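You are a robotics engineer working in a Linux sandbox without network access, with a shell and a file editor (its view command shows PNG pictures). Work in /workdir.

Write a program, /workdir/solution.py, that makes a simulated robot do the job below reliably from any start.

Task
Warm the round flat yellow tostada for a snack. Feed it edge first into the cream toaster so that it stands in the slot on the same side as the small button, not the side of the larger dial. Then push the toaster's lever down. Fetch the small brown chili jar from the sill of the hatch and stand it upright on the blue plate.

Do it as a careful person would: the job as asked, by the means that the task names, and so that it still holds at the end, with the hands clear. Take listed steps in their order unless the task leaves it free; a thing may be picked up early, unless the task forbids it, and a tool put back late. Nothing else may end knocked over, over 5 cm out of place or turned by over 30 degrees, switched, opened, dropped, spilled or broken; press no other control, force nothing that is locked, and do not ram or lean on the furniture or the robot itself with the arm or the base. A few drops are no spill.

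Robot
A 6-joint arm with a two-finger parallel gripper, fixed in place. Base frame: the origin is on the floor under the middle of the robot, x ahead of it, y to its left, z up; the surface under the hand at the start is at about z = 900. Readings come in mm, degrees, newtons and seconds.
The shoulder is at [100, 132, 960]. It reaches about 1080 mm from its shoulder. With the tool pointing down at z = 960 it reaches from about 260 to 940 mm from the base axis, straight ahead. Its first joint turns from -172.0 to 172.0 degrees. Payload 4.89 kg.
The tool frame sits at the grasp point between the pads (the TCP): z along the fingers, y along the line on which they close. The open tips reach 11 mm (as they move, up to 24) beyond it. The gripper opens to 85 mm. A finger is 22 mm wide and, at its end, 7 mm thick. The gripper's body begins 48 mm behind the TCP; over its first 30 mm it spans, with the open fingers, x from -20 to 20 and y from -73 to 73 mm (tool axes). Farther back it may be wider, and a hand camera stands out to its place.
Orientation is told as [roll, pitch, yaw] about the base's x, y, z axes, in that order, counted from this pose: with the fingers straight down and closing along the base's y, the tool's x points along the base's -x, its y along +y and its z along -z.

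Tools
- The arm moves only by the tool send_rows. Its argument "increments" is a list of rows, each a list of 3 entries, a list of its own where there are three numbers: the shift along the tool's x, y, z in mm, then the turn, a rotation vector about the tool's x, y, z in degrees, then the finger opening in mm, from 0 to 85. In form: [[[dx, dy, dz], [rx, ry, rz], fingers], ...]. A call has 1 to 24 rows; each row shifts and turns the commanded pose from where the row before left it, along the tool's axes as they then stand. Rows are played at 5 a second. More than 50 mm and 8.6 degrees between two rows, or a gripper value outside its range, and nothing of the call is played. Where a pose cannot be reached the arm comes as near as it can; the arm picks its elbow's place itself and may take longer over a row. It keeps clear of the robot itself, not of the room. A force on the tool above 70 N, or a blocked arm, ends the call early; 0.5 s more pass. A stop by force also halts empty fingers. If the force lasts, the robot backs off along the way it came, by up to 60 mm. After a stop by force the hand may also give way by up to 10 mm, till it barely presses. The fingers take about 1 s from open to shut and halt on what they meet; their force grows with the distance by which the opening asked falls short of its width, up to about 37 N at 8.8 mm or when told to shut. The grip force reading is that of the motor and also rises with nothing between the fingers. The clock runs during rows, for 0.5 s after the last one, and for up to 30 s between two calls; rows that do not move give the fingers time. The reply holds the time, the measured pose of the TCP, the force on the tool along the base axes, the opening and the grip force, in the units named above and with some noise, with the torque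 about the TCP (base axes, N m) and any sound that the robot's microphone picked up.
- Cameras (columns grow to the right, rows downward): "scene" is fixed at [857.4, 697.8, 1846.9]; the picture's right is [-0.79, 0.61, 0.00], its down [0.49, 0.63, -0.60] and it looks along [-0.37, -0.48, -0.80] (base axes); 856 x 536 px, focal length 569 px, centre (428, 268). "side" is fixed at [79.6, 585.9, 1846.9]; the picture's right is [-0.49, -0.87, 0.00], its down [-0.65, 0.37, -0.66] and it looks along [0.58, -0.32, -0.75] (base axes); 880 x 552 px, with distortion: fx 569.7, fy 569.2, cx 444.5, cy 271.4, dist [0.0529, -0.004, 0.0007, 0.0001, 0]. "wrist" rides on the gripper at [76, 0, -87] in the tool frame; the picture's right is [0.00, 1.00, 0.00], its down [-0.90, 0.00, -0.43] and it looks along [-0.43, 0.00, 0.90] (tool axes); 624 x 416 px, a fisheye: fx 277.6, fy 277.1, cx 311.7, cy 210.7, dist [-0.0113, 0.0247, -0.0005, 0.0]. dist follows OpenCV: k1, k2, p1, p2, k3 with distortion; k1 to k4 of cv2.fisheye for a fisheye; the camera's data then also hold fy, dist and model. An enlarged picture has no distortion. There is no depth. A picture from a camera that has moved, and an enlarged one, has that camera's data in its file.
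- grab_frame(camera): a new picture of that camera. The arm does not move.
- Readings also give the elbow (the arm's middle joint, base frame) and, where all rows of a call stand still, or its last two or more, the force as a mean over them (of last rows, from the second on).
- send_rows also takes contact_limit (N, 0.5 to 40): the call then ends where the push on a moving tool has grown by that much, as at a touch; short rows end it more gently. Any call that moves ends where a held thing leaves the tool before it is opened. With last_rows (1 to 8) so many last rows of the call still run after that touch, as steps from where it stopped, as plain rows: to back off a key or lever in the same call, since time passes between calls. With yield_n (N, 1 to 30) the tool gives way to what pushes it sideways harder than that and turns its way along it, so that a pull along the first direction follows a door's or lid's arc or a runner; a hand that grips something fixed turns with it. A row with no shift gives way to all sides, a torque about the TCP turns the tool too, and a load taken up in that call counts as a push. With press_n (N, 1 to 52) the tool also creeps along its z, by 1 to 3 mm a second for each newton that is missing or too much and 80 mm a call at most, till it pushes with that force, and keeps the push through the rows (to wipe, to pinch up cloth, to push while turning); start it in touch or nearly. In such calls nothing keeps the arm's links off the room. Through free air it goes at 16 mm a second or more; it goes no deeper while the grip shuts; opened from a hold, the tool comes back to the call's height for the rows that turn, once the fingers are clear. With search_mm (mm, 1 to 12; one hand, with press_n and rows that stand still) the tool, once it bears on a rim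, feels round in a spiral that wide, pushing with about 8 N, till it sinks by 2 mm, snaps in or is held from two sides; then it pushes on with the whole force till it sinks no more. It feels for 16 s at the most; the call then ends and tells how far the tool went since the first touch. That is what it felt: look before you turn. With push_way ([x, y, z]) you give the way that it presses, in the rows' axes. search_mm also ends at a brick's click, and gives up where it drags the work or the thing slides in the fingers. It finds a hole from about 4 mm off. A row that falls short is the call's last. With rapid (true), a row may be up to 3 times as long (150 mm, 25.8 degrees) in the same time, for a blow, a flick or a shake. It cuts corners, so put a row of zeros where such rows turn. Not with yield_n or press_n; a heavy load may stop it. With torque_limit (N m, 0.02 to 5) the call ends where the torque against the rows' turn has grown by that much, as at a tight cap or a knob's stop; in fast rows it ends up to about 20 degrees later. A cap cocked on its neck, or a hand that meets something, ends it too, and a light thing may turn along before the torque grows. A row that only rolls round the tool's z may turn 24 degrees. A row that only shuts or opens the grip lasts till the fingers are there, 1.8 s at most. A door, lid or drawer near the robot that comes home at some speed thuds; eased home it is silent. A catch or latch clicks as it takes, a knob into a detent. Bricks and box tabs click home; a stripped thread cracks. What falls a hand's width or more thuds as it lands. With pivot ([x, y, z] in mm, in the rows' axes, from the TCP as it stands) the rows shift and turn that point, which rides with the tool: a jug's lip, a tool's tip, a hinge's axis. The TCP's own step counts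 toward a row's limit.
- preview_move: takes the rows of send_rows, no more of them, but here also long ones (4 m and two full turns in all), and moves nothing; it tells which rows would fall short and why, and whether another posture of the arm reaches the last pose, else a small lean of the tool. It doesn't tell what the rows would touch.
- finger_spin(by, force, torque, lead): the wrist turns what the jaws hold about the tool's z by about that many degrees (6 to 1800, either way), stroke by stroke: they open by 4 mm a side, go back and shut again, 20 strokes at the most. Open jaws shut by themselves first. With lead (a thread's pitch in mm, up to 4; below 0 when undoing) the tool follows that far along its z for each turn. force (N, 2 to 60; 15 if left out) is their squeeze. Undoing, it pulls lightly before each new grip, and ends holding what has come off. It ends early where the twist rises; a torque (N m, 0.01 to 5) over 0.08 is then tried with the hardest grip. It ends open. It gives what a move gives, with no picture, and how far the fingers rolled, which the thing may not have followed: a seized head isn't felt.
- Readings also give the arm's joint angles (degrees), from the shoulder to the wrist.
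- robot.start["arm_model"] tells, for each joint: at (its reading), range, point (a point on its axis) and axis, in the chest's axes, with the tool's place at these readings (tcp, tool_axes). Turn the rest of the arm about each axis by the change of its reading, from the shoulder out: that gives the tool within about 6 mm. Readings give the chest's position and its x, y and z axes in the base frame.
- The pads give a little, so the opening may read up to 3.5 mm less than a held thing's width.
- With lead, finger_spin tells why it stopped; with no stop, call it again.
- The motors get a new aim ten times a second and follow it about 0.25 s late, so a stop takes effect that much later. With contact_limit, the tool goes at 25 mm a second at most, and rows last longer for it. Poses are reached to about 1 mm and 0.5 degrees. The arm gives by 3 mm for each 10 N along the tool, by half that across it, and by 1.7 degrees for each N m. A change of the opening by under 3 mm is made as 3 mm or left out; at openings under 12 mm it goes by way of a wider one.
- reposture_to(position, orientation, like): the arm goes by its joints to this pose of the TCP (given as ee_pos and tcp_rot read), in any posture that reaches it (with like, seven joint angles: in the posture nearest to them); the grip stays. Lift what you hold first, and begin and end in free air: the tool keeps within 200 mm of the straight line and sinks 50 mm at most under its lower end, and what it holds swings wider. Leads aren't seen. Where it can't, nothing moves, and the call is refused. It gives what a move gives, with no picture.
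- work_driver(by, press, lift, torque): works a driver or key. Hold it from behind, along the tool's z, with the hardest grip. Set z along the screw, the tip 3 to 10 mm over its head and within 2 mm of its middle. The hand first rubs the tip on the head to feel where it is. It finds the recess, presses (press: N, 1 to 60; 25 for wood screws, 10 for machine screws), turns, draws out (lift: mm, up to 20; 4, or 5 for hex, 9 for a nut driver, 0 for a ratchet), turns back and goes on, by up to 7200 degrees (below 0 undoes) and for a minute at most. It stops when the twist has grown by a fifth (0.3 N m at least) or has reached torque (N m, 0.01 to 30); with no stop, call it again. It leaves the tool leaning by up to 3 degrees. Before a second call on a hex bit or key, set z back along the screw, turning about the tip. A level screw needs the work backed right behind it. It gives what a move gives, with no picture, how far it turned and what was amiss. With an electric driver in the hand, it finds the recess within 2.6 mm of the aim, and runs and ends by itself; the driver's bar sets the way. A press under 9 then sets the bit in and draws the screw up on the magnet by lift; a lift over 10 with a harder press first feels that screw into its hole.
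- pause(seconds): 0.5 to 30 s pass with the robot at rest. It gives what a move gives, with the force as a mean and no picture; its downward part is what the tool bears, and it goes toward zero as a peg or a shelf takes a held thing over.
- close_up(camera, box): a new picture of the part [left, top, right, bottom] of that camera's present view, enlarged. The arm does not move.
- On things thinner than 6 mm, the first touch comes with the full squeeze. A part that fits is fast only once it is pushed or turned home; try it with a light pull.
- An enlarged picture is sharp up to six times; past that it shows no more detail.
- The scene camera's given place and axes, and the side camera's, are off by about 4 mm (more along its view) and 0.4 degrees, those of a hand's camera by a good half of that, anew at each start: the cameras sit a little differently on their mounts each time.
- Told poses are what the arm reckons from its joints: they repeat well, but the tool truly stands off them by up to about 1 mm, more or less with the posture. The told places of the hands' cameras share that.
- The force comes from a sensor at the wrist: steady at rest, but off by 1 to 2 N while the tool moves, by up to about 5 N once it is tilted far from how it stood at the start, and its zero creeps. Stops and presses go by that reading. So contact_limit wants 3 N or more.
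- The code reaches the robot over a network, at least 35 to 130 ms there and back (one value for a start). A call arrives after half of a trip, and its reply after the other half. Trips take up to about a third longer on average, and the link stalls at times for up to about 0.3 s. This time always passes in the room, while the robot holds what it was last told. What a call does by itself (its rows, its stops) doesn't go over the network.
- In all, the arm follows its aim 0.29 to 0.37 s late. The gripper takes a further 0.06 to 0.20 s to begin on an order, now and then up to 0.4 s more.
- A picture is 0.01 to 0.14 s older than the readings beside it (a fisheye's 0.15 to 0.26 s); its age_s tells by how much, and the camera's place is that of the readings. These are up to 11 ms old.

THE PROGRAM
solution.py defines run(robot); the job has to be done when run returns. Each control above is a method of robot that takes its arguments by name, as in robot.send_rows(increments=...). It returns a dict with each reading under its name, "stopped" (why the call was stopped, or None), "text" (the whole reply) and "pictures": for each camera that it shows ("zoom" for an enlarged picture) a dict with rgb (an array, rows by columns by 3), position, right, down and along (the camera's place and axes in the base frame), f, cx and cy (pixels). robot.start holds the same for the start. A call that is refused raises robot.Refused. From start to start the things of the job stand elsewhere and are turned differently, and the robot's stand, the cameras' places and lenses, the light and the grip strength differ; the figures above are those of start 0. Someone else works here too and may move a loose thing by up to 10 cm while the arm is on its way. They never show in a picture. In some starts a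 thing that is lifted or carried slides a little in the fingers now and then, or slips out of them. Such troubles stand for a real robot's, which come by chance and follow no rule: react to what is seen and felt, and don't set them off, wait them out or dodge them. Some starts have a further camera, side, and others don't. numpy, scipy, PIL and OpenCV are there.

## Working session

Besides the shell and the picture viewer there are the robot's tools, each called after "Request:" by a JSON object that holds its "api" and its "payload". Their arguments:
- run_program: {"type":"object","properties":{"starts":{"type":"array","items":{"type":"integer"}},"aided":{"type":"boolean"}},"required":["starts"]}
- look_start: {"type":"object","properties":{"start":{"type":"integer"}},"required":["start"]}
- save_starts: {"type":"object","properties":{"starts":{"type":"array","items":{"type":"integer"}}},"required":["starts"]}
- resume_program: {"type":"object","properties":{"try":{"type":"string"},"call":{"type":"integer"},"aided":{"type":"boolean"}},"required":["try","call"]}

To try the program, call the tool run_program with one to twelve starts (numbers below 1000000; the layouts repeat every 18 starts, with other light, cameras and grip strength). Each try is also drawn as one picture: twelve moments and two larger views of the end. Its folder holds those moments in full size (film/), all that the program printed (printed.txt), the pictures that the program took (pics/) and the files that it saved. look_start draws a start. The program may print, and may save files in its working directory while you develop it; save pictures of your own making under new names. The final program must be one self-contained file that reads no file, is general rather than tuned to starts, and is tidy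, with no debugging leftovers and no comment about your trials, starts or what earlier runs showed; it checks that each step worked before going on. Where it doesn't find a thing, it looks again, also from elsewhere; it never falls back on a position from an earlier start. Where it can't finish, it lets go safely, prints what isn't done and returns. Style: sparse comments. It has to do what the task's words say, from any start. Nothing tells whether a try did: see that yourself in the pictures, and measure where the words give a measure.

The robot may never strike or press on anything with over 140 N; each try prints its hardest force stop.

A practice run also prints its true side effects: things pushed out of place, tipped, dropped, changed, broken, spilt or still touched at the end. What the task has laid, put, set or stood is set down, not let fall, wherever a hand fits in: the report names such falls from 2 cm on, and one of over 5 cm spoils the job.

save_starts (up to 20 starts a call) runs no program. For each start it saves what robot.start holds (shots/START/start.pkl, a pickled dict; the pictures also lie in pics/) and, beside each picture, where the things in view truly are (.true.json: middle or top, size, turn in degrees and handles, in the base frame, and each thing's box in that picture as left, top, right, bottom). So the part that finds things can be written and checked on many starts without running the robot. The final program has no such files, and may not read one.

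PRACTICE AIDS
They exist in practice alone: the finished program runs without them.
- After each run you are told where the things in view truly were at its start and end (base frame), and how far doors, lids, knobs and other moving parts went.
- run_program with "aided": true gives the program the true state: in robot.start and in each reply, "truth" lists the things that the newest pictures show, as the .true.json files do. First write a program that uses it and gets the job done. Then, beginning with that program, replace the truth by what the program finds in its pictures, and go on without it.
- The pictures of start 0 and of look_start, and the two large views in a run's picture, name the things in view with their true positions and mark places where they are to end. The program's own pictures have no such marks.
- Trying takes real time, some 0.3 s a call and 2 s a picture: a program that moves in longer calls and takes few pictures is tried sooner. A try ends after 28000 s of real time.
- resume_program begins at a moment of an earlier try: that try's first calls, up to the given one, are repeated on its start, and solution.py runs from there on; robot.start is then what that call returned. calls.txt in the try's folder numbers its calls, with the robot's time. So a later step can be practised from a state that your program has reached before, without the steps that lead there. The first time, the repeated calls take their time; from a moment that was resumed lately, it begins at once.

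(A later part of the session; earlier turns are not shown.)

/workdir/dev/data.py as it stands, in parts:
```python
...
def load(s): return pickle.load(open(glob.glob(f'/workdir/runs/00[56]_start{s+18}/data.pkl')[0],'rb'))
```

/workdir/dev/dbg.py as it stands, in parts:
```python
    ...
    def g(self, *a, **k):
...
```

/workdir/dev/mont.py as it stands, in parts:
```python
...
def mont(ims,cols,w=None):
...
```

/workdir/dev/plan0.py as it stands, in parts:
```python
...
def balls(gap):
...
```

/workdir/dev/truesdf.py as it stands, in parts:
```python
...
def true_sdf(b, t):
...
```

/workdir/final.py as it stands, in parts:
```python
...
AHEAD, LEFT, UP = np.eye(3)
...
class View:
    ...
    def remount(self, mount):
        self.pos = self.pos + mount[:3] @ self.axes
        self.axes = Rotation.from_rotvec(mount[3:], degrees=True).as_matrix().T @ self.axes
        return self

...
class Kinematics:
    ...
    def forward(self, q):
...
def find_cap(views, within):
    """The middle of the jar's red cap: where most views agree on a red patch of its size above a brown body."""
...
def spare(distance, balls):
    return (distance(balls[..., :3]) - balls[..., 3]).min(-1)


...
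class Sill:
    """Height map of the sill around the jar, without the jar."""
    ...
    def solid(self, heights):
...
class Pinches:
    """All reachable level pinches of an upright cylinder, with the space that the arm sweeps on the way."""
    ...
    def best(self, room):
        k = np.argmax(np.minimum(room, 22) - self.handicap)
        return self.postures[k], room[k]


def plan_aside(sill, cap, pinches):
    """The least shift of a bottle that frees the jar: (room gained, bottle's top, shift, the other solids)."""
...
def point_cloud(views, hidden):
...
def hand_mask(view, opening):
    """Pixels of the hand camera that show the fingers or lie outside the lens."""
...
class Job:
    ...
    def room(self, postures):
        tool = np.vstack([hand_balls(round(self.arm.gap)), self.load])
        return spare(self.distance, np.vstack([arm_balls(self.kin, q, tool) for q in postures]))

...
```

```bash
cd /workdir; cat dev/job.py
```

```text
class Toaster:
    def __init__(self, centre, axis):
        self.centre, self.axis, self.side = centre, axis, np.cross(UP, axis)
        self.lever = self.at(-LEVER_OUT, 0, -LEVER_DROP)
        self.slot_side = None

    def at(self, along, across, up):
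        return self.centre + along * self.axis + across * self.side + up * UP


class Job:
    def __init__(self, robot):
        self.robot = robot
        self.arm = Arm(robot)
        self.kin = self.arm.kin
        self.mount = np.zeros(6)
        self.solids = {}
        self.load = np.zeros((0, 4))
        self.views = []
        self.toaster = self.edge = self.tostada = self.plate = self.cap = self.jar_grasp = None
        self.set_aside = None

    # Moving

    def distance(self, points):
        return np.min([solid(points) for solid in self.solids.values()] + [points[..., 2] - COUNTER + 200], axis=0)

    def room(self, postures):
        tool = np.vstack([hand_balls(round(self.arm.gap)), self.load])
        return spare(self.distance, np.vstack([arm_balls(self.kin, q, tool) for q in postures]))

    def posture(self, p, R):
        q = self.kin.inverse(p, R)
        if q is None:
            raise Failed("a pose is out of reach")
        return q

    def must(self, done):
        if not done:
            raise Failed(self.arm.reply["stopped"])

    def go(self, goal, pace=42.0):
        """Moves by the joints, by way of raised postures where the direct way lacks room."""
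        start = self.arm.q
        enough = min(30, self.room([start]), self.room([goal])) - 3
        best = (-np.inf, None)
        for first, last in ((0, 0), (8, 0), (0, 8), (8, 8), (16, 16), (28, 28)):
            legs = list(itertools.pairwise([start, raised(start, first), raised(goal, last), goal]))
            legs = [(a, b) for a, b in legs if np.any(a != b)]
            room = min([self.room(np.linspace(a, b, 20)) for a, b in legs], default=enough)
            best = max(best, (room, legs), key=lambda b: b[0])
            if room >= enough:
                break
        for _, q in best[1]:
            self.must(self.arm.swing(q, pace))

    def line(self, p, R=None, pace=42.0):
        self.must(self.arm.line(p, R, pace))

    def touch_down(self, depth, R=None, limit=3):
        """Lowers the tool until it meets something; False if it met nothing."""
        met = not self.arm.line(self.arm.p - depth * UP, R, pace=3, contact_limit=limit)
        if met and "force" not in self.arm.reply["stopped"]:
            self.must(False)
        return met

    def holds(self):
        return len(self.load) > 0 and self.arm.gap > 2.5 and self.arm.reply["gripper_force"] > 5

    def grip(self, widths, load):
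        self.arm.fingers(0)
        if not widths[0] < self.arm.gap < widths[1]:
            self.arm.fingers(min(widths[1] + 20, 85))
            raise Failed("the fingers did not close on it")
        self.load = load

    def release(self, opening):
        self.arm.fingers(opening)
        self.load = np.zeros((0, 4))

    def withdraw(self):
        """Sets down whatever is held and takes the hand up and clear."""
        arm = self.arm
        arm.rest(4)
        if self.holds():
            arm.line(at_height(arm.p, COUNTER + 25), pace=5, contact_limit=4)
            self.release(min(arm.gap + 22, 85))
        self.load = np.zeros((0, 4))
        if arm.R[2, 2] > -0.2:
            arm.line(arm.p - 60 * arm.R[:, 2], pace=20)
        while arm.p[2] < COUNTER + 380 and arm.q[1] > -30 and arm.swing(raised(arm.q, 12), pace=30):
            pass

    # Looking

    def look(self):
        self.arm.rest(1)
        return View(self.robot.grab_frame(camera="wrist")["pictures"]["wrist"]).remount(self.mount)

    def look_from(self, eye, target, down_hint):
        for twist in (0, -30, 30, -60, 60):
            q = self.kin.inverse(*aim(eye, target, turn(UP, twist) @ down_hint))
            if q is not None:
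                self.go(q)
                return self.look()
        raise Failed("a viewpoint is out of reach")

    def look_out(self, bearing, eye_reach, target_reach, twist):
        outward = turn(UP, bearing) @ AHEAD
        return self.look_from(at_height(self.kin.base + eye_reach * outward, COUNTER + 600),
                              at_height(self.kin.base + target_reach * outward, COUNTER), turn(UP, twist) @ outward)

    def fixed_views(self):
        names = [name for name in self.robot.start["pictures"] if name != "wrist"]
        return [View(self.robot.grab_frame(camera=name)["pictures"][name]) for name in names]

    def look_round(self):
        views = [View(self.robot.start["pictures"]["wrist"])]
        views += [self.look_out(*station) for station in
                  ((-12, 420, 640, 90), (0, 320, 680, 0), (14, 480, 560, -90), (-4, 640, 600, -150),
                   (30, 620, 850, -150), (52, 620, 850, -150))]
        self.mount = fit_mount(views)
        self.views = [view.remount(self.mount) for view in views]

    def search(self, find, name):
        """Applies find to the pictures at hand, then to new ones from around the robot."""
        for bearing in (None, 0, 25, -25, 50, -50, 75):
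            if bearing is not None:
                self.views = self.views[-6:] + [self.look_out(bearing - 8, 380, 680, 0), self.look_out(bearing + 8, 600, 780, -150)]
            found = find(self.views)
            if found is not None:
                return found
        raise Failed(f"{name} is not seen")

    def search_disc(self, radius, height, tint, name):
        def agreed(views):
            middle = at_height(self.kin.base + 550 * AHEAD, COUNTER + height)
            found = [disc for view in views if (disc := find_disc(view, middle, 600, radius, tint)) is not None]
            groups = [[other for other in found if np.linalg.norm(other - disc) < 15] for disc in found[::-1]]
            return next((np.mean(group, axis=0) for group in groups if len(group) > 1), None)
        return self.search(agreed, name)

    def search_tostada(self):
        self.tostada = self.search_disc(TOSTADA_RADIUS, TOSTADA_THICKNESS, yellowness, "the tostada")

    def search_plate(self):
        self.plate = self.search_disc(PLATE_RADIUS, PLATE_HEIGHT, blueness, "the blue plate")

    # The toaster

    def look_at_slots(self, toaster):
        return self.look_from(toaster.at(-190, 0, 220), toaster.centre, toaster.axis)

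    def look_at_controls(self, toaster):
        return self.look_from(toaster.at(-350, 0, 110), toaster.at(-120, 0, -110), toaster.axis)

    def study_toaster(self):
        def spot(views):
            middle = at_height(self.kin.base + 600 * AHEAD, COUNTER + TOASTER_HEIGHT)
            score, centre, axis = max((spot_toaster(view, middle, 600) for view in views), key=lambda s: s[0])
            return Toaster(centre, axis * np.sign(axis @ (centre - self.kin.base))) if score > 1.5 else None

        toaster = self.search(spot, "the toaster")
        score, centre, axis = fit_cover(self.look_at_slots(toaster), toaster.centre, toaster.axis)
        if score < 0.4:
            raise Failed("the toaster's slots are not seen")
        toaster = Toaster(centre, axis)
        self.solids["toaster"] = box(toaster.at(-10, 0, -95), axis, (150, 85, 95))
        view = self.look_at_controls(toaster)
        left, right = (mark_radius(view, toaster, sign) for sign in (1, -1))
        if min(left, right) < 3 or max(left, right) < 1.3 * min(left, right):
            raise Failed("the button and the dial cannot be told apart")
        toaster.slot_side = 1 if left < right else -1
        self.toaster = toaster

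    def push_lever(self):
        arm, toaster = self.arm, self.toaster
        R = frame(leaning(toaster.axis, 25), -toaster.axis)
        touch = toaster.lever - toaster.axis - fingertip(0) * R[:, 2] + 5 * UP
        arm.opening = 0.0
        self.go(self.posture(touch + 40 * UP - 10 * toaster.axis, R))
        self.line(touch + 12 * UP, R)
        arm.settle(touch + 12 * UP, R)
        bottom = touch - LEVER_TRAVEL * UP
        for _ in range(3):
            arm.line(bottom - 8 * UP, R, pace=5, contact_limit=15)
            if arm.p[2] < bottom[2] + 1.5:
                break
        self.line(at_height(bottom, arm.p[2] + 25) - 12 * toaster.axis, R, pace=15)
        self.line(touch - 70 * toaster.axis + 30 * UP, R)
        if not lever_is_down(self.look_at_controls(toaster), toaster):
            raise Failed("the lever did not stay down")

    # The tostada

    def study_edge(self):
        inward = self.toaster.axis
        for back in (240, 330, 420):
            eye = at_height(self.tostada - back * inward, COUNTER + 330)
            view = self.look_from(eye, at_height(eye + 200 * inward, COUNTER), inward)
            self.edge = find_edge(view, at_height(self.tostada - back / 2 * inward, COUNTER), inward, back / 2)
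            if self.edge is not None:
                point, inward = self.edge
                self.solids["counter"] = box(at_height(point + 1000 * inward, 0), inward, (1000, 2000, COUNTER + PLATE_HEIGHT))
                return
        raise Failed("the counter's edge is not seen")

    def side_grasp(self, centre):
        """A level tool orientation that reaches a tostada at the edge, well away from the wrist's dead point."""
        for skew, flip in itertools.product((12, 0, 20, -12, 28), (1, -1)):
            z = turn(UP, skew) @ self.edge[1]
            R = frame(z, flip * np.cross(UP, z))
            postures = [self.kin.inverse(centre + offset, R) for offset in (-45 * z, -130 * z, 110 * UP - 130 * z, 110 * UP + 40 * z)]
            if all(q is not None and abs(q[4] - 90) < 70 for q in postures):
                return R
        return None

    def overhang_spot(self):
        point, inward = self.edge
        nearest = self.tostada + ((point - self.tostada) @ inward + 14) * inward
        for shift in sorted(range(-240, 241, 20), key=abs):
            spot = nearest + shift * np.cross(UP, inward)
            from_plate = np.linalg.norm((np.linspace(self.tostada, spot) - self.plate)[:, :2], axis=1)
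            clear = from_plate.min() > min(from_plate[0] - 3, PLATE_RADIUS + TOSTADA_RADIUS + 5)
            if clear and np.linalg.norm((spot - self.kin.base)[:2]) > 340 and self.side_grasp(spot) is not None:
                return spot
        raise Failed("no part of the counter's edge is in reach")

    def slide_to_edge(self):
        """Draws the tostada along with the fingertips until it juts out over the edge."""
        arm, inward = self.arm, self.edge[1]
        R = frame(leaning(inward, 22), -inward)
        tcp_from_tip = 4 * UP - fingertip(0) * R[:, 2]
        arm.opening = 0.0
        spot = self.overhang_spot()
        self.go(self.posture(self.tostada + 18 * inward + tcp_from_tip + 120 * UP, R))
        for _ in range(16):
            seen = find_disc(self.look(), self.tostada, 130, TOSTADA_RADIUS, yellowness)
            if seen is None:
                self.line(arm.p + 150 * UP - 40 * inward, R)
                seen = find_disc(self.look(), self.tostada, 200, TOSTADA_RADIUS, yellowness)
            if seen is None:
                raise Failed("the tostada is no longer seen")
            if np.linalg.norm(seen - self.tostada) > 40:
                self.tostada = seen
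                spot = self.overhang_spot()
            self.tostada = seen
            way = spot - seen
            if abs(way @ inward) < 3.5 and np.linalg.norm(way) < 25:
                return
            hover = seen + 18 * inward + tcp_from_tip + 45 * UP
            if np.linalg.norm(hover - arm.p) > 30:
                self.line(hover, R)
                continue
            self.line(hover - 35 * UP, R, pace=20)
            if not self.touch_down(22, R):
                raise Failed("the tostada is not felt")
            self.must(arm.line(arm.p + way * min(1, 90 / np.linalg.norm(way)), R, pace=4.5,
                               press_n=5, push_way=(R.T @ -UP).tolist()))
            self.tostada = at_height(arm.p - tcp_from_tip - 18 * inward, seen[2])
            self.line(arm.p + 45 * UP, R, pace=25)
        raise Failed("the tostada does not follow the fingers")

    def pick_tostada(self):
        arm, (point, inward) = self.arm, self.edge
        centre = self.tostada - 2 * UP
        R = self.side_grasp(centre)
        if R is None:
            raise Failed("the tostada cannot be reached from the side")
        z = R[:, 2]
        short = ((centre - point) @ inward + 7 + 11 * abs(R[:, 0] @ inward)) / (z @ inward)
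        pinch = centre - (short + fingertip(0)) * z
        self.line(arm.p + 60 * UP - 60 * inward)
        arm.opening = 26.0
        self.go(self.posture(centre - 130 * z + 110 * UP, R))
        self.line(pinch - 55 * z, R)
        arm.settle(pinch - 55 * z, R)
        self.must(arm.line(pinch, R, pace=5, contact_limit=5))
        arm.settle(pinch, R)
        self.grip((2.5, 9), rod((0, 0, 45), (0, 0, 55), TOSTADA_RADIUS))
        self.line(pinch + 18 * UP, R, pace=8)
        self.line(pinch + 110 * UP + 85 * z, R, pace=25)
        return np.array([0, 0, short + fingertip(0)])

    def feed_tostada(self, held):
        arm, toaster = self.arm, self.toaster
        slot = toaster.at(-2, toaster.slot_side * SLOT_OFFSET, 0)
        over = slot + (TOSTADA_RADIUS + 30) * UP
        ways = [frame(leaning(toaster.axis, 22), flip * toaster.axis) for flip in (1, -1)]
        ways = [(q, R) for R in ways if (q := self.kin.inverse(over - 290 * toaster.axis - R @ held, R)) is not None]
        if not ways:
            raise Failed("the slot is out of reach")
        q, R = min(ways, key=lambda way: abs(way[0] - arm.q).max())
        self.go(q, pace=35)
        self.look()
        self.line(over - R @ held, R, pace=35)
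        arm.settle(over - R @ held, R)
        self.look()
        seated = slot + (TOSTADA_RADIUS - SLOT_DEPTH + 1) * UP - R @ held
        self.touch_down(arm.p[2] - seated[2], R, limit=4)
        if not self.holds() or arm.p[2] > seated[2] + 20:
            raise Failed("the tostada does not go into the slot")
        self.release(20)
        self.line(arm.p - 75 * R[:, 2], R, pace=15)

    def load_toaster(self):
        if self.toaster is None:
            self.study_toaster()
        elif in_slot(self.look_at_slots(self.toaster), self.toaster):
            return
        self.search_tostada()
        self.search_plate()
        if self.edge is None:
            self.study_edge()
        self.slide_to_edge()
        self.feed_tostada(self.pick_tostada())
        if not in_slot(self.look_at_slots(self.toaster), self.toaster):
            raise Failed("the tostada is not seen in its slot")

    # The jar

    def survey_sill(self):
        """Finds the jar's cap and maps what stands around it."""
        def on_sill(point):
            return 120 < point[2] - COUNTER < 450 and np.linalg.norm((point - self.kin.base)[:2]) < 1100

        if self.cap is None:
            self.cap = self.search(lambda views: find_cap(views + self.fixed_views(), on_sill), "the jar")
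        outward = unit(at_height(self.cap - self.kin.base, 0))
        reach = min((self.cap - self.kin.base) @ outward - 130, 730)
        self.arm.opening = 68.0
        views = []
        for out, across in ((-70, -50), (0, -80), (0, 0), (0, 80), (-70, 50)):
            eye = at_height(self.kin.base + (reach + out) * outward + across * np.cross(UP, outward), self.cap[2] + 375)
            views.append(self.look_from(eye, eye + 0.2 * outward - UP, turn(UP, -32) @ -outward))
        near, self.cap = self.cap, None
        middle = find_cap(views, lambda point: on_sill(point) and np.linalg.norm(point - near) < 170)
        if middle is None:
            raise Failed("the jar is not seen from above")
        self.cap = middle + CAP_HEIGHT / 2 * UP
        sill = Sill(point_cloud(views, hand_mask(views[0], 68)), self.cap)
        self.solids["sill"] = sill.solid(sill.heights)
        return sill

    def jar_pinches(self):
        return Pinches(self.kin, self.cap, 34, 68, 34 - JAR_RADIUS, 55)

    def make_room(self):
        """Plans the jar's grasp; a bottle that stands in its way is set aside first."""
        for last in (False, True):
            sill = self.survey_sill()
            pinches = self.jar_pinches()
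            self.jar_grasp, room = pinches.best(spare(self.distance, pinches.balls))
            move = None if last or room > 9 or self.set_aside else plan_aside(sill, self.cap, pinches)
            if move is None or move[0] < room + 5:
                return
            self.move_bottle(*move[1:])

    def move_bottle(self, top, shift, others):
        arm = self.arm
        pinches = Pinches(self.kin, top, 22, 64, 16, 35)
        room = np.minimum(spare(others, pinches.balls), spare(others, pinches.balls + [*shift, 0]))
        for k, q in enumerate(pinches.postures):
            p, R, _ = self.kin.forward(q)
            there = self.kin.inverse(p + shift + 6 * UP, R)
            if there is None or there[2] < 12 or self.kin.inverse(p + 6 * UP, R) is None:
                room[k] = -100
        q, room = pinches.best(room)
        if room < 5:
            return
        p, R, _ = self.kin.forward(q)
        self.solids["sill"] = others
        self.carry_low(q, p + shift)
        self.set_aside = (self.posture(p + shift, R), p)

    def carry_low(self, q, goal):
        """Takes what stands at posture q and sets it down at goal, just clear of the surface all the way."""
        arm = self.arm
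        p, R, _ = self.kin.forward(q)
        arm.opening = 64.0
        self.go(raised(q, 7))
        self.must(arm.swing(raised(q, 2.5), pace=25))
        self.must(arm.swing(q, pace=5, contact_limit=5))
        self.grip((15, 45), rod((0, 0, 0), (0, 0, 1), 5))
        self.line(p + 5 * UP, R, pace=5)
        self.line(goal + 5 * UP, R, pace=10)
        self.touch_down(9, R)
        self.release(64)
        self.must(arm.swing(raised(arm.q, 7), pace=25))

    def pick_jar(self):
        arm = self.arm
        arm.opening = 68.0
        q = self.jar_grasp
        self.go(raised(q, 11))
        self.must(arm.swing(raised(q, 6), pace=30))
        p, R, _ = self.kin.forward(q)
        view = self.look()
        self.must(arm.swing(raised(q, 3), pace=25))
        self.must(arm.swing(q, pace=5, contact_limit=5))
        upright = R.T @ UP
        foot = R.T @ (self.cap - JAR_HEIGHT * UP - p)
        self.grip((40, 50), rod(foot + 55 * upright, foot + 5 * upright, JAR_RADIUS + 3))
        self.must(arm.swing(raised(q, 2), pace=12))
        self.must(arm.swing(raised(q, 12), pace=30))
        return R, foot

    def place_jar(self, R, foot):
        arm = self.arm
        floor = at_height(self.plate, COUNTER + PLATE_FLOOR)
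        options = []
        for yaw in range(0, 360, 10):
            turned = turn(UP, yaw) @ R
            p = floor - turned @ foot
            postures = [self.kin.inverse(p + offset, turned) for offset in (0 * UP, 40 * UP, 60 * UP - 170 * turned[:, 2])]
            if all(q is not None and abs(q[4] - 90) < 55 and q[2] < 140 for q in postures):
                options.append((abs(postures[2] - arm.q).max() - 3 * min(self.room(postures[1:]), 15), postures[2], turned))
        if not options:
            raise Failed("the plate is out of reach")
        _, q, R = min(options, key=lambda option: option[0])
        self.go(q, pace=35)
        plate = find_disc(self.look(), self.plate, 150, PLATE_RADIUS, blueness)
        if plate is not None:
            self.plate = plate
        floor = at_height(self.plate, COUNTER + PLATE_FLOOR)
        self.line(floor + 32 * UP - R @ foot, R, pace=30)
        if not self.touch_down(45, R):
            raise Failed("the plate is not felt")
        self.release(68)
        self.line(arm.p + 50 * UP - 30 * R[:, 2], R, pace=20)
        self.go(q)
        self.look()

    def serve_jar(self):
        if self.jar_grasp is None:
            self.make_room()
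        self.place_jar(*self.pick_jar())

    def tidy_up(self):
        if self.set_aside and np.linalg.norm(self.kin.forward(self.set_aside[0])[0] - self.set_aside[1]) > 42:
            self.carry_low(*self.set_aside)


def run(robot):
    job = Job(robot)
    job.look_round()
    job.load_toaster()
    job.make_room()
    job.push_lever()
    job.serve_jar()
    job.tidy_up()
    job.withdraw()
```

```bash
cd /workdir; ls runs; ls runs/013_start7 runs/013_start7/pics | head -80; cat dev/data.py dev/mont.py dev/truesdf.py
```

```text
002_start13
003_start4
004_start7
005_start18
005_start19
005_start20
005_start21
005_start22
005_start23
005_start24
005_start25
005_start26
006_start27
006_start28
006_start29
006_start30
006_start31
006_start32
006_start33
006_start34
006_start35
007_start8
008_start12
008_start16
008_start7
009_start1
009_start16
009_start7
009_start9
010_start18
010_start22
010_start25
010_start26
010_start27
010_start28
010_start34
010_start7
011_start7
012_start4
013_start7
runs/013_start7:
calls.txt
film
film.png
log.txt
pics
pics.pkl
printed.txt
solution.py

runs/013_start7/pics:
000_scene.json
000_scene.png
000_side.json
000_side.png
000_wrist.json
000_wrist.png
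003_wrist.json
003_wrist.png
007_wrist.json
007_wrist.png
011_wrist.json
011_wrist.png
014_wrist.json
014_wrist.png
018_wrist.json
018_wrist.png
021_wrist.json
021_wrist.png
025_wrist.json
025_wrist.png
028_wrist.json
028_wrist.png
032_wrist.json
032_wrist.png
035_wrist.json
035_wrist.png
039_wrist.json
039_wrist.png
046_wrist.json
046_wrist.png
054_wrist.json
054_wrist.png
071_wrist.json
071_wrist.png
076_wrist.json
076_wrist.png
085_wrist.json
085_wrist.png
086_scene.json
086_scene.png
087_side.json
087_side.png
090_wrist.json
090_wrist.png
094_wrist.json
094_wrist.png
095_scene.json
095_scene.png
096_side.json
096_side.png
099_wrist.json
099_wrist.png
103_wrist.json
103_wrist.png
104_scene.json
104_scene.png
105_side.json
105_side.png
111_wrist.json
111_wrist.png
114_wrist.json
114_wrist.png
118_wrist.json
118_wrist.png
121_wrist.json
121_wrist.png
124_wrist.json
124_wrist.png
139_wrist.json
import pickle,glob
def load(s): return pickle.load(open(glob.glob(f'/workdir/runs/00[56]_start{s+18}/data.pkl')[0],'rb'))
import cv2,numpy as np,sys
def mont(ims,cols,w=None):
    w=w or max(i.shape[1] for i in ims)
    ims=[cv2.resize(i,(w,int(i.shape[0]*w/i.shape[1])),interpolation=cv2.INTER_AREA if i.shape[1]>w else cv2.INTER_CUBIC) for i in ims]
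    h=max(i.shape[0] for i in ims)
    rows=(len(ims)+cols-1)//cols
    M=np.zeros((rows*h,cols*w,3),np.uint8)
    for k,i in enumerate(ims):
        M[k//cols*h:k//cols*h+i.shape[0],k%cols*w:k%cols*w+w]=i
    return M
if __name__=='__main__':
    out,cols,w=sys.argv[1],int(sys.argv[2]),int(sys.argv[3])
    ims=[]
    for f in sys.argv[4:]:
        i=cv2.imread(f)
        cv2.putText(i,f[-32:],(5,18),0,0.6,(0,255,255),2)
        ims.append(i)
    cv2.imwrite(out,mont(ims,cols,w))

U = np.array([1, 1, 0]) / 2 ** .5
V = np.array([-1, 1, 0]) / 2 ** .5
def W(u, v, z): return U * u + V * v + UP * z
def true_sdf(b, t):
    b=np.array(b);t=np.array(t)
    k=b+[-104,146,0]
    def cyl(P,c,r,top):
        a=np.linalg.norm(P[...,:2]-c[:2],axis=-1)-r; z=P[...,2]-top
        return np.hypot(np.maximum(a,0),np.maximum(z,0))+np.minimum(np.maximum(a,z),0)
    def f(P):
        d=np.stack([abs((P-k)@U)-45,abs((P-k)@V)-67.5,P[...,2]-1315],-1)
        box=np.linalg.norm(np.maximum(d,0),axis=-1)+np.minimum(d.max(-1),0)
        return np.min([cyl(P,b,30,1190),cyl(P,b,16,1220),cyl(P,t,45,1110),box,P[...,2]-1070+0*box],0)
    return f
```

```bash
cd /workdir; tail -25 runs/013_start7/log.txt; python - <<'E'
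import pickle
s,P=pickle.load(open('runs/013_start7/pics.pkl','rb'))
for i,p in enumerate(P): print(i,p[0],p[3], p[5].get('chili jar',{}).get('centre'))
E
```

```text
  ['survey_sill'] t=204.5 p=[ 408.8  636.7 1401.7] F=[0.9 0.5 0.1] gap=68.4/0  | [ 849.  148. 1073.]/112 [ 530.  817. 1107.]/0 [ 555.  675. 1145.]/0
  ['survey_sill'] t=206.1 p=[ 339.9  677.8 1402.2] F=[0.6 0.6 0. ] gap=68.4/0  | [ 849.  148. 1073.]/112 [ 530.  817. 1107.]/0 [ 555.  675. 1145.]/0
  ['survey_sill'] t=207.2 p=[ 340.1  677.5 1402.4] F=[0.5 0.8 0.2] gap=68.4/0  | [ 849.  148. 1073.]/112 [ 530.  817. 1107.]/0 [ 555.  675. 1145.]/0
  ['survey_sill'] t=208.8 p=[ 330.8  601.5 1401.9] F=[0.7 1.  0.2] gap=68.4/0  | [ 849.  148. 1073.]/112 [ 530.  817. 1107.]/0 [ 555.  675. 1145.]/0
  ['survey_sill'] t=209.7 p=[ 330.7  601.8 1401.9] F=[0.9 0.9 0.3] gap=68.4/0  | [ 849.  148. 1073.]/112 [ 530.  817. 1107.]/0 [ 555.  675. 1145.]/0
survey_sill@210 (0.8 -2.2 -3.8)
make_room@210 [ 46.  57.  18.  97.  70. 141.] room 0
  ['push_lever'] t=223.3 p=[ 649.2  364.9 1251.4] F=[0.6 0.2 0.1] gap=0.0/23  | [ 849.  148. 1073.]/112 [ 530.  817. 1107.]/0 [ 555.  675. 1145.]/0
  ['push_lever'] t=226.6 p=[ 7.5160e+02 -7.0000e-01  1.1294e+03] F=[0.7 1.  0.4] gap=0.0/24  | [ 849.  148. 1073.]/112 [ 530.  817. 1107.]/0 [ 555.  675. 1145.]/0
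  ['push_lever'] t=228.0 p=[ 758.9    6.2 1101.3] F=[0.2 0.5 0.2] gap=0.0/23  | [ 849.  148. 1073.]/112 [ 530.  817. 1107.]/0 [ 555.  675. 1145.]/0
  ['push_lever'] t=233.1 p=[ 758.4    6.1 1011.9] F=[ 0.2  1.6 10.6] gap=0.0/20  | [854. 144. 999.]/104 [ 530.  817. 1107.]/0 [ 555.  675. 1145.]/0
  ['push_lever'] t=234.6 p=[ 750.4   -2.3 1031.5] F=[ 0.5  0.2 -0.1] gap=0.0/23  | [ 854.  144. 1000.]/104 [ 530.  817. 1107.]/0 [ 555.  675. 1145.]/0
  ['push_lever'] t=236.3 p=[ 709.5  -43.5 1119.6] F=[ 0.7  0.4 -0.3] gap=0.0/23  | [ 854.  144. 1000.]/104 [ 530.  817. 1107.]/0 [ 555.  675. 1145.]/0
  ['push_lever'] t=237.7 p=[ 697.   -57.3 1145.9] F=[0.8 0.3 0.2] gap=0.0/24  | [ 854.  144. 1000.]/104 [ 530.  817. 1107.]/0 [ 555.  675. 1145.]/0
  ['push_lever'] t=238.6 p=[ 697.   -57.1 1145.7] F=[0.5 0.3 0.1] gap=0.0/23  | [ 854.  144. 1000.]/104 [ 530.  817. 1107.]/0 [ 555.  675. 1145.]/0
push_lever@239 
  ['pick_jar'] t=242.2 p=[ 758.5  393.2 1241.8] F=[0.8 0.3 0.8] gap=68.1/0  | [ 854.  144. 1000.]/104 [ 530.  817. 1107.]/0 [ 555.  675. 1145.]/0
  ['pick_jar'] t=245.8 p=[ 498.6  776.5 1297.8] F=[1.3 0.6 0.7] gap=68.1/0  | [ 854.  144. 1000.]/104 [ 530.  817. 1107.]/0 [ 555.  675. 1145.]/0
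  ['pick_jar'] t=247.5 p=[ 516.7  795.9 1220.6] F=[0.9 0.2 0.7] gap=68.1/0  | [ 854.  144. 1000.]/104 [ 530.  817. 1107.]/0 [ 555.  675. 1145.]/0
  ['pick_jar'] t=248.4 p=[ 516.8  795.9 1220.8] F=[0.9 0.4 0.6] gap=68.1/0  | [ 854.  144. 1000.]/104 [ 530.  817. 1107.]/0 [ 555.  675. 1145.]/0
  ['pick_jar'] t=250.1 p=[ 524.8  804.9 1173.4] F=[1.3 0.1 1. ] gap=68.1/0  | [ 854.  144. 1000.]/104 [ 590.  858. 1107.]/0 [ 555.  675. 1145.]/0
  ['pick_jar'] t=253.2 p=[ 532.4  812.2 1126. ] F=[1.1 0.5 0.5] gap=68.1/0  | [ 854.  144. 1000.]/104 [ 590.  858. 1107.]/0 [ 555.  675. 1145.]/0
  ['pick_jar'] t=255.1 p=[ 532.4  812.1 1126.3] F=[1.3 0.3 0.7] gap=0.0/23  | [ 854.  144. 1000.]/104 [ 590.  858. 1107.]/0 [ 555.  675. 1145.]/0
  ['pick_jar'] t=257.0 p=[ 532.4  812.1 1126.3] F=[1.2 0.3 0.8] gap=70.5/0  | [ 854.  144. 1000.]/104 [ 590.  858. 1107.]/0 [ 555.  675. 1145.]/0
!pick_jar@257 the fingers did not close on it0 ['look_round'] [ 513.6  -65.  1395.8] [530.0, 817.0, 1107.0]
1 ['look_round'] [4.6390e+02 5.0000e-01 1.4203e+03] [530.0, 817.0, 1107.0]
2 ['look_round'] [ 547.3   89.4 1389.5] [530.0, 817.0, 1107.0]
3 ['look_round'] [ 663.3  -57.2 1390.4] [530.0, 817.0, 1107.0]
4 ['look_round'] [ 617.8  303.8 1386.1] [530.0, 817.0, 1107.0]
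5 ['look_round'] [ 463.9  490.6 1386. ] [530.0, 817.0, 1107.0]
6 ['study_toaster'] [ 799.    46.9 1246.4] [530.0, 817.0, 1107.0]
7 ['study_toaster'] [ 696.3  -56.3 1145. ] [530.0, 817.0, 1107.0]
8 ['study_edge'] [ 510.3 -128.3 1150.4] [530.0, 817.0, 1107.0]
9 ['slide_to_edge'] [ 627.3  -11.9 1050.7] [530.0, 817.0, 1107.0]
10 ['slide_to_edge'] [627.6 -10.5 976.3] [530.0, 817.0, 1107.0]
11 ['slide_to_edge'] [563.2 -75.3 973.2] [530.0, 817.0, 1107.0]
12 ['slide_to_edge'] [ 531.  -107.   973.7] [530.0, 817.0, 1107.0]
13 ['feed_tostada'] [ 633.2  -80.4 1222.4] [530.0, 817.0, 1107.0]
14 ['feed_tostada'] [ 838.   125.  1222.4] [530.0, 817.0, 1107.0]
15 [] [ 805.6   53.3 1245.6] [530.0, 817.0, 1107.0]
16 ['make_room', 'survey_sill'] [ 512.8  -64.3 1414.5] [530.0, 817.0, 1107.0]
17 ['make_room', 'survey_sill'] [ 662.1   68.6 1386.3] [530.0, 817.0, 1107.0]
18 ['make_room', 'survey_sill'] [ 497.8  134.5 1413.7] [530.0, 817.0, 1107.0]
19 ['make_room', 'survey_sill'] [ 576.7  317.3 1386.3] [530.0, 817.0, 1107.0]
20 ['make_room', 'survey_sill'] [ 417.2  551.4 1407.1] [530.0, 817.0, 1107.0]
21 ['make_room', 'survey_sill'] [ 477.5  597.2 1406.9] [530.0, 817.0, 1107.0]
22 ['make_room', 'survey_sill'] [ 408.5  637.4 1407.2] [530.0, 817.0, 1107.0]
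23 ['make_room', 'survey_sill'] [ 338.9  676.5 1407.5] [530.0, 817.0, 1107.0]
24 ['make_room', 'survey_sill'] [ 330.3  602.2 1407. ] [530.0, 817.0, 1107.0]
25 ['make_room', 'survey_sill'] [ 417.2  551.3 1401.9] [530.0, 817.0, 1107.0]
26 ['make_room', 'survey_sill'] [ 478.6  597.  1401.7] [530.0, 817.0, 1107.0]
27 ['make_room', 'survey_sill'] [ 408.8  636.7 1401.7] [530.0, 817.0, 1107.0]
28 ['make_room', 'survey_sill'] [ 340.1  677.5 1402.4] [530.0, 817.0, 1107.0]
29 ['make_room', 'survey_sill'] [ 330.7  601.8 1401.9] [530.0, 817.0, 1107.0]
30 ['push_lever'] [ 697.   -57.1 1145.7] [530.0, 817.0, 1107.0]
31 ['pick_jar'] [ 516.8  795.9 1220.8] [530.0, 817.0, 1107.0]
```

```bash
cd /workdir; python - <<'E'
import pickle,cv2,sys
sys.path.insert(0,'dev')
from mont import mont
s,P=pickle.load(open('runs/013_start7/pics.pkl','rb'))
ims=[P[i][1]['rgb'][...,::-1].copy() for i in (13,14,15,27,30,31)]
cv2.imwrite('m.png',mont(ims,2))
E
```

```text
(no output)
```

View /workdir/m.png

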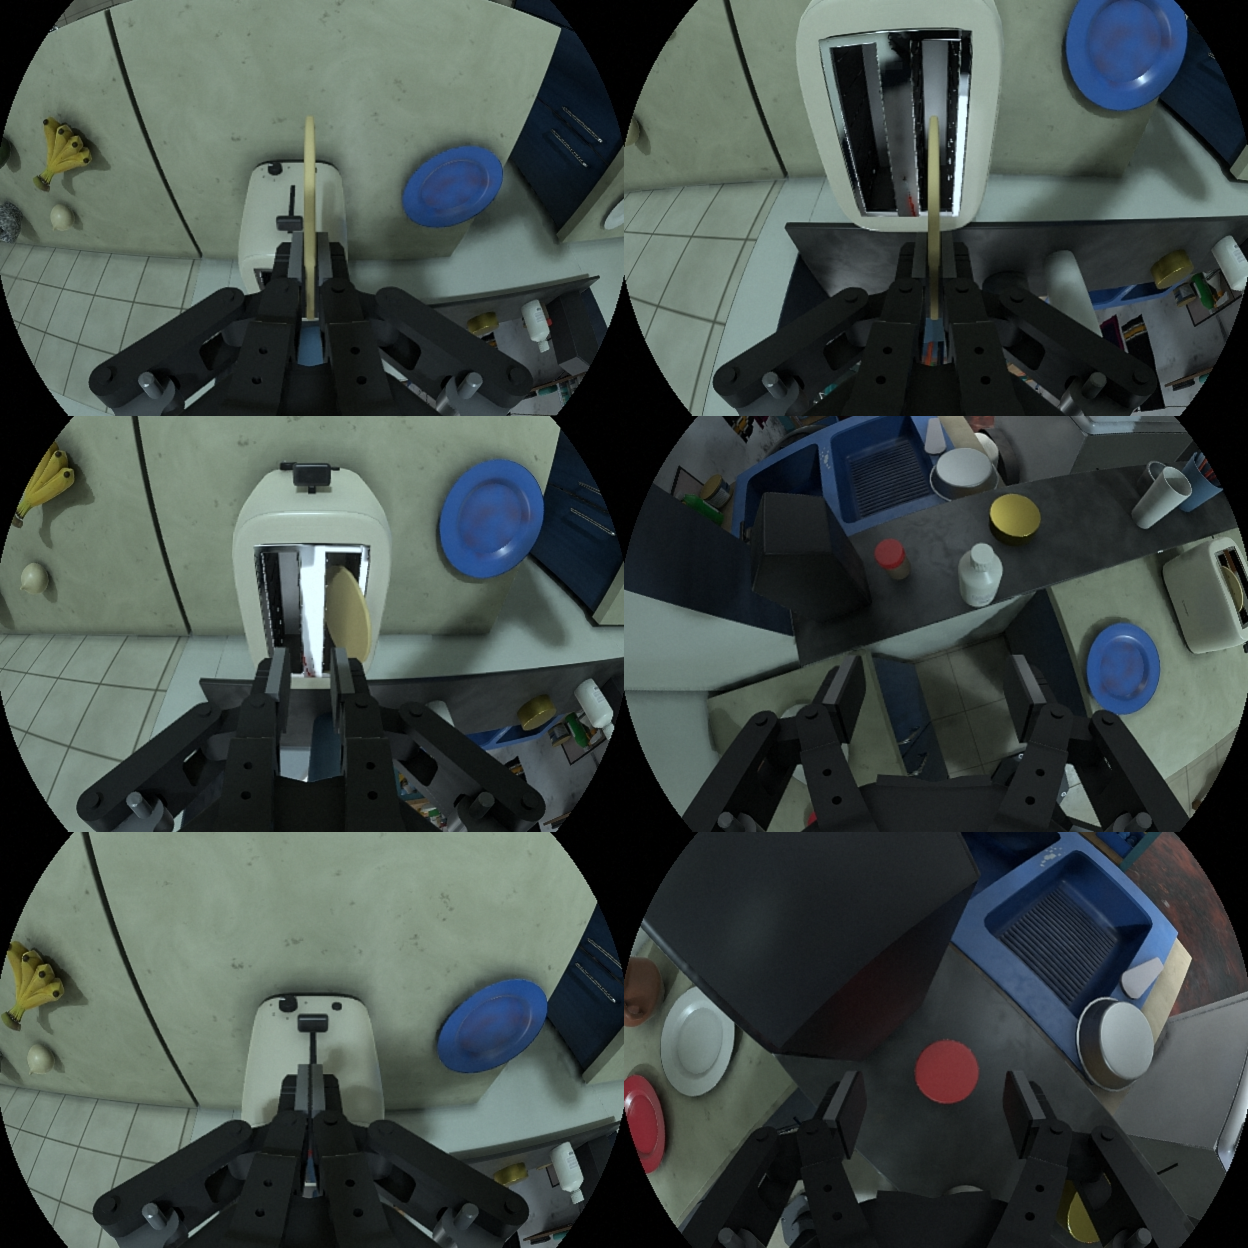

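```bash
cd /workdir; cat > dev/rep.py <<'E'
import sys,pickle,glob,time
sys.path.insert(0,'/workdir'); sys.path.insert(0,'/workdir/dev')
from final import *
from mont import mont
exec(open('/workdir/dev/truesdf.py').read())
def runpics(name):
    s,P=pickle.load(open(glob.glob(f'/workdir/runs/{name}*/pics.pkl')[0],'rb'))
    return s,P,[View(p[1]).remount(p[2]) for p in P]
def hpic(h,lo=1050,hi=1330):
    return cv2.applyColorMap(np.clip((h-lo)/(hi-lo)*255,0,255).astype(np.uint8),cv2.COLORMAP_TURBO)
E
cat > /tmp/a.py <<'E'
exec(open('/workdir/dev/rep.py').read())
s,P,Vs=runpics('013')
kin=Kinematics(s)
ims=[]
for a in (20,25):
    views=Vs[a:a+5]; T=P[a+4][5]
    cap=find_cap(views,lambda p:True)+8*UP
    t=time.time(); cloud=point_cloud(views,hand_mask(views[0],68)); np.save(f'/tmp/c{a}.npy',cloud)
    sill=Sill(cloud,cap); print(time.time()-t,cap,[b[0] for b in sill.bottles],T['vinegar bottle']['centre'])
    pin=Pinches(kin,cap,34,68,11,55)
    d=sill.solid(sill.heights); room=spare(d,pin.balls)
    tin=[T[k]['centre'] for k in T if 'tin' in k]; print(list(T))
    print(pin.best(room),room.max())
    if a==20:
        m=plan_aside(sill,cap,pin); print(m[:3])
    ims.append(cv2.resize(hpic(sill.heights),None,fx=4,fy=4,interpolation=cv2.INTER_NEAREST))
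cv2.imwrite('m.png',np.hstack(ims))
E
python /tmp/a.py
```

```text
9.143625497817993 [ 531.88104096  815.97759277 1141.33000232] [array([ 556.62697464,  745.70464553, 1215.81968555])] [555.0, 746.0, 1145.0]
['dry tostada', 'toaster lever', 'chili jar', 'lunch plate', 'left toaster slot', 'plastic cup', 'art brush', 'vinegar bottle', 'yellow tin', 'black wooden block', 'toaster', 'toaster browning dial', 'brush pot', 'small steel pot', 'toaster cancel button', 'top school drawer', 'top baking drawer']
(array([ 48.03992427,  54.13578145,  23.91302463, 104.63466345,
        75.56995153, -26.47507803]), np.float64(-15.083229087273212)) -15.055830326097613
(np.float64(2.1146999777474846), array([ 556.62697464,  745.70464553, 1215.81968555]), array([-1.55431223e-14, -7.00000000e+01,  0.00000000e+00]))
10.668459415435791 [ 532.08772462  816.03556548 1140.66939473] [array([ 555.89995328,  675.38533256, 1216.10585199])] [555.0, 675.0, 1145.0]
['dry tostada', 'toaster lever', 'chili jar', 'lunch plate', 'left toaster slot', 'plastic cup', 'art brush', 'vinegar bottle', 'yellow tin', 'black wooden block', 'toaster', 'toaster browning dial', 'brush pot', 'small steel pot', 'toaster cancel button', 'top school drawer', 'top baking drawer']
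(array([ 46.429331  ,  56.91734688,  17.50272449,  97.1414317 ,
        69.87033199, 140.58207884]), np.float64(0.31513572135994217)) 0.31513572135994217
```

View /workdir/m.png

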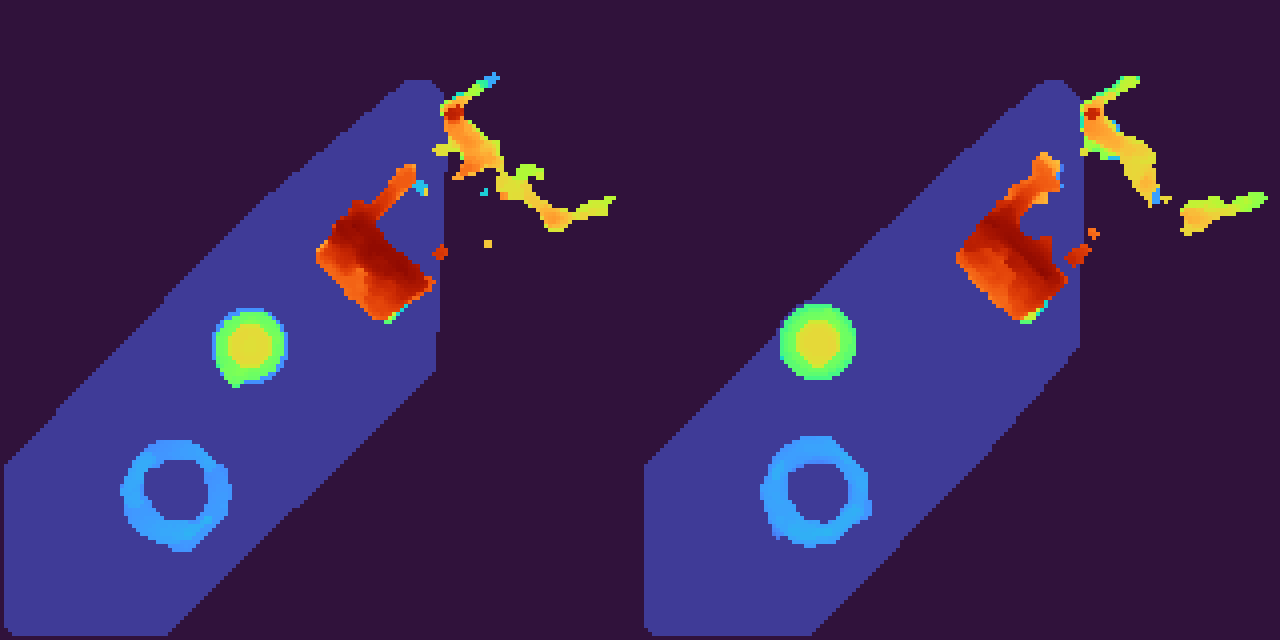

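```bash
cd /workdir; cat > /tmp/a.py <<'E'
exec(open('/workdir/dev/rep.py').read())
s,P,Vs=runpics('013')
kin=Kinematics(s)
T=P[29][5]
print(T['black wooden block'],T['yellow tin'],T['vinegar bottle'],T['chili jar'],T['toaster lever'],sep='\n')
views=Vs[25:30]
cap=find_cap(views,lambda p:True)+8*UP
sill=Sill(np.load('/tmp/c25.npy'),cap)
pin=Pinches(kin,cap,34,68,11,55)
d=sill.solid(sill.heights); room=spare(d,pin.balls)
f=true_sdf(T['vinegar bottle']['centre'],T['yellow tin']['centre'])
for k in np.argsort(-room)[:8]:
    q=pin.postures[k]; p,R,J=kin.forward(q)
    b=pin.balls[k]; g=d(b[:,:3])-b[:,3]; i=g.argmin()
    n=len(b)//4
    print(q.round(),'lean %.0f'%np.degrees(np.arccos(-R[2,2])),room[k].round(1),'step',i//n,'ball',i%n,n,b[i].round(),(R.T@(b[i,:3]-p)).round())
print(kin.base,kin.upper,kin.fore,kin.offset,kin.link,kin.hand,kin.limits)
E
python /tmp/a.py; grep -l -i "someone\|moved" runs/*/printed.txt runs/*/calls.txt | head
```

```text
{'name': 'black wooden block', 'centre': [451.0, 893.0, 1197.0], 'size': [135.0, 90.0, 255.0], 'yaw': 135.0, 'tilt': 0, 'foot_top_z': [1070.0, 1325.0]}
{'name': 'yellow tin', 'centre': [700.0, 672.0, 1090.0], 'size': [90.0, 90.0, 40.0], 'yaw': 135.0, 'tilt': 0, 'foot_top_z': [1070.0, 1110.0]}
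{'name': 'vinegar bottle', 'centre': [555.0, 675.0, 1145.0], 'size': [60.0, 60.0, 150.0], 'yaw': -45.0, 'tilt': 0, 'foot_top_z': [1070.0, 1220.0]}
{'name': 'chili jar', 'centre': [530.0, 817.0, 1107.0], 'size': [46.0, 46.0, 75.0], 'yaw': 129.0, 'tilt': 0, 'foot_top_z': [1070.0, 1145.0]}
{'name': 'toaster lever', 'centre': [849.0, 100.0, 1026.0], 'handles': [[765.0, 16.0, 1063.0]], 'moves': 'slides', 'axis': [0.0, 0.0, -1.0], 'now': -0.0, 'shut_open': [0.0, 76.0]}
[ 46.  57.  18.  97.  70. 141.] lean 30 0.3 step 0 ball 64 119 [ 494.  825. 1118.    4.] [  8. -38.  13.]
[ 46.  52.  30. 108.  66. 141.] lean 35 -2.6 step 0 ball 118 119 [ 532.  730. 1243.   52.] [   0.    0. -142.]
[ 47.  55.  23. 102.  73. 147.] lean 30 -3.9 step 0 ball 64 119 [ 496.  829. 1118.    4.] [  7. -38.  13.]
[ 46.  50.  34. 113.  70. 148.] lean 35 -3.9 step 0 ball 64 119 [ 496.  829. 1120.    4.] [  7. -38.  13.]
[ 44.  58.  16.  95.  61. 128.] lean 35 -3.9 step 0 ball 14 119 [ 551.  725. 1182.   26.] [ -42.    0. -102.]
[ 45.  55.  24. 103.  64. 135.] lean 35 -4.2 step 0 ball 14 119 [ 542.  724. 1182.   26.] [ -42.   -0. -102.]
[ 44.  58.  17.  95.  61. 128.] lean 35 -4.4 step 1 ball 14 119 [ 546.  715. 1216.   26.] [ -29.   -7. -129.]
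[ 45.  54.  25. 103.  63. 135.] lean 35 -4.7 step 0 ball 14 119 [ 542.  719. 1186.   26.] [ -42.   -0. -102.]
[5.97e+01 2.00e-01 9.60e+02] 425.0275376821724 391.99497298296143 133.97455763501537 100.04530224001147 242.0663066425714 [[-170.  170.]
 [ -95.  112.]
 [   2.  164.]
 [ -66.  273.]
 [-170.  170.]
 [-175.  175.]]
```

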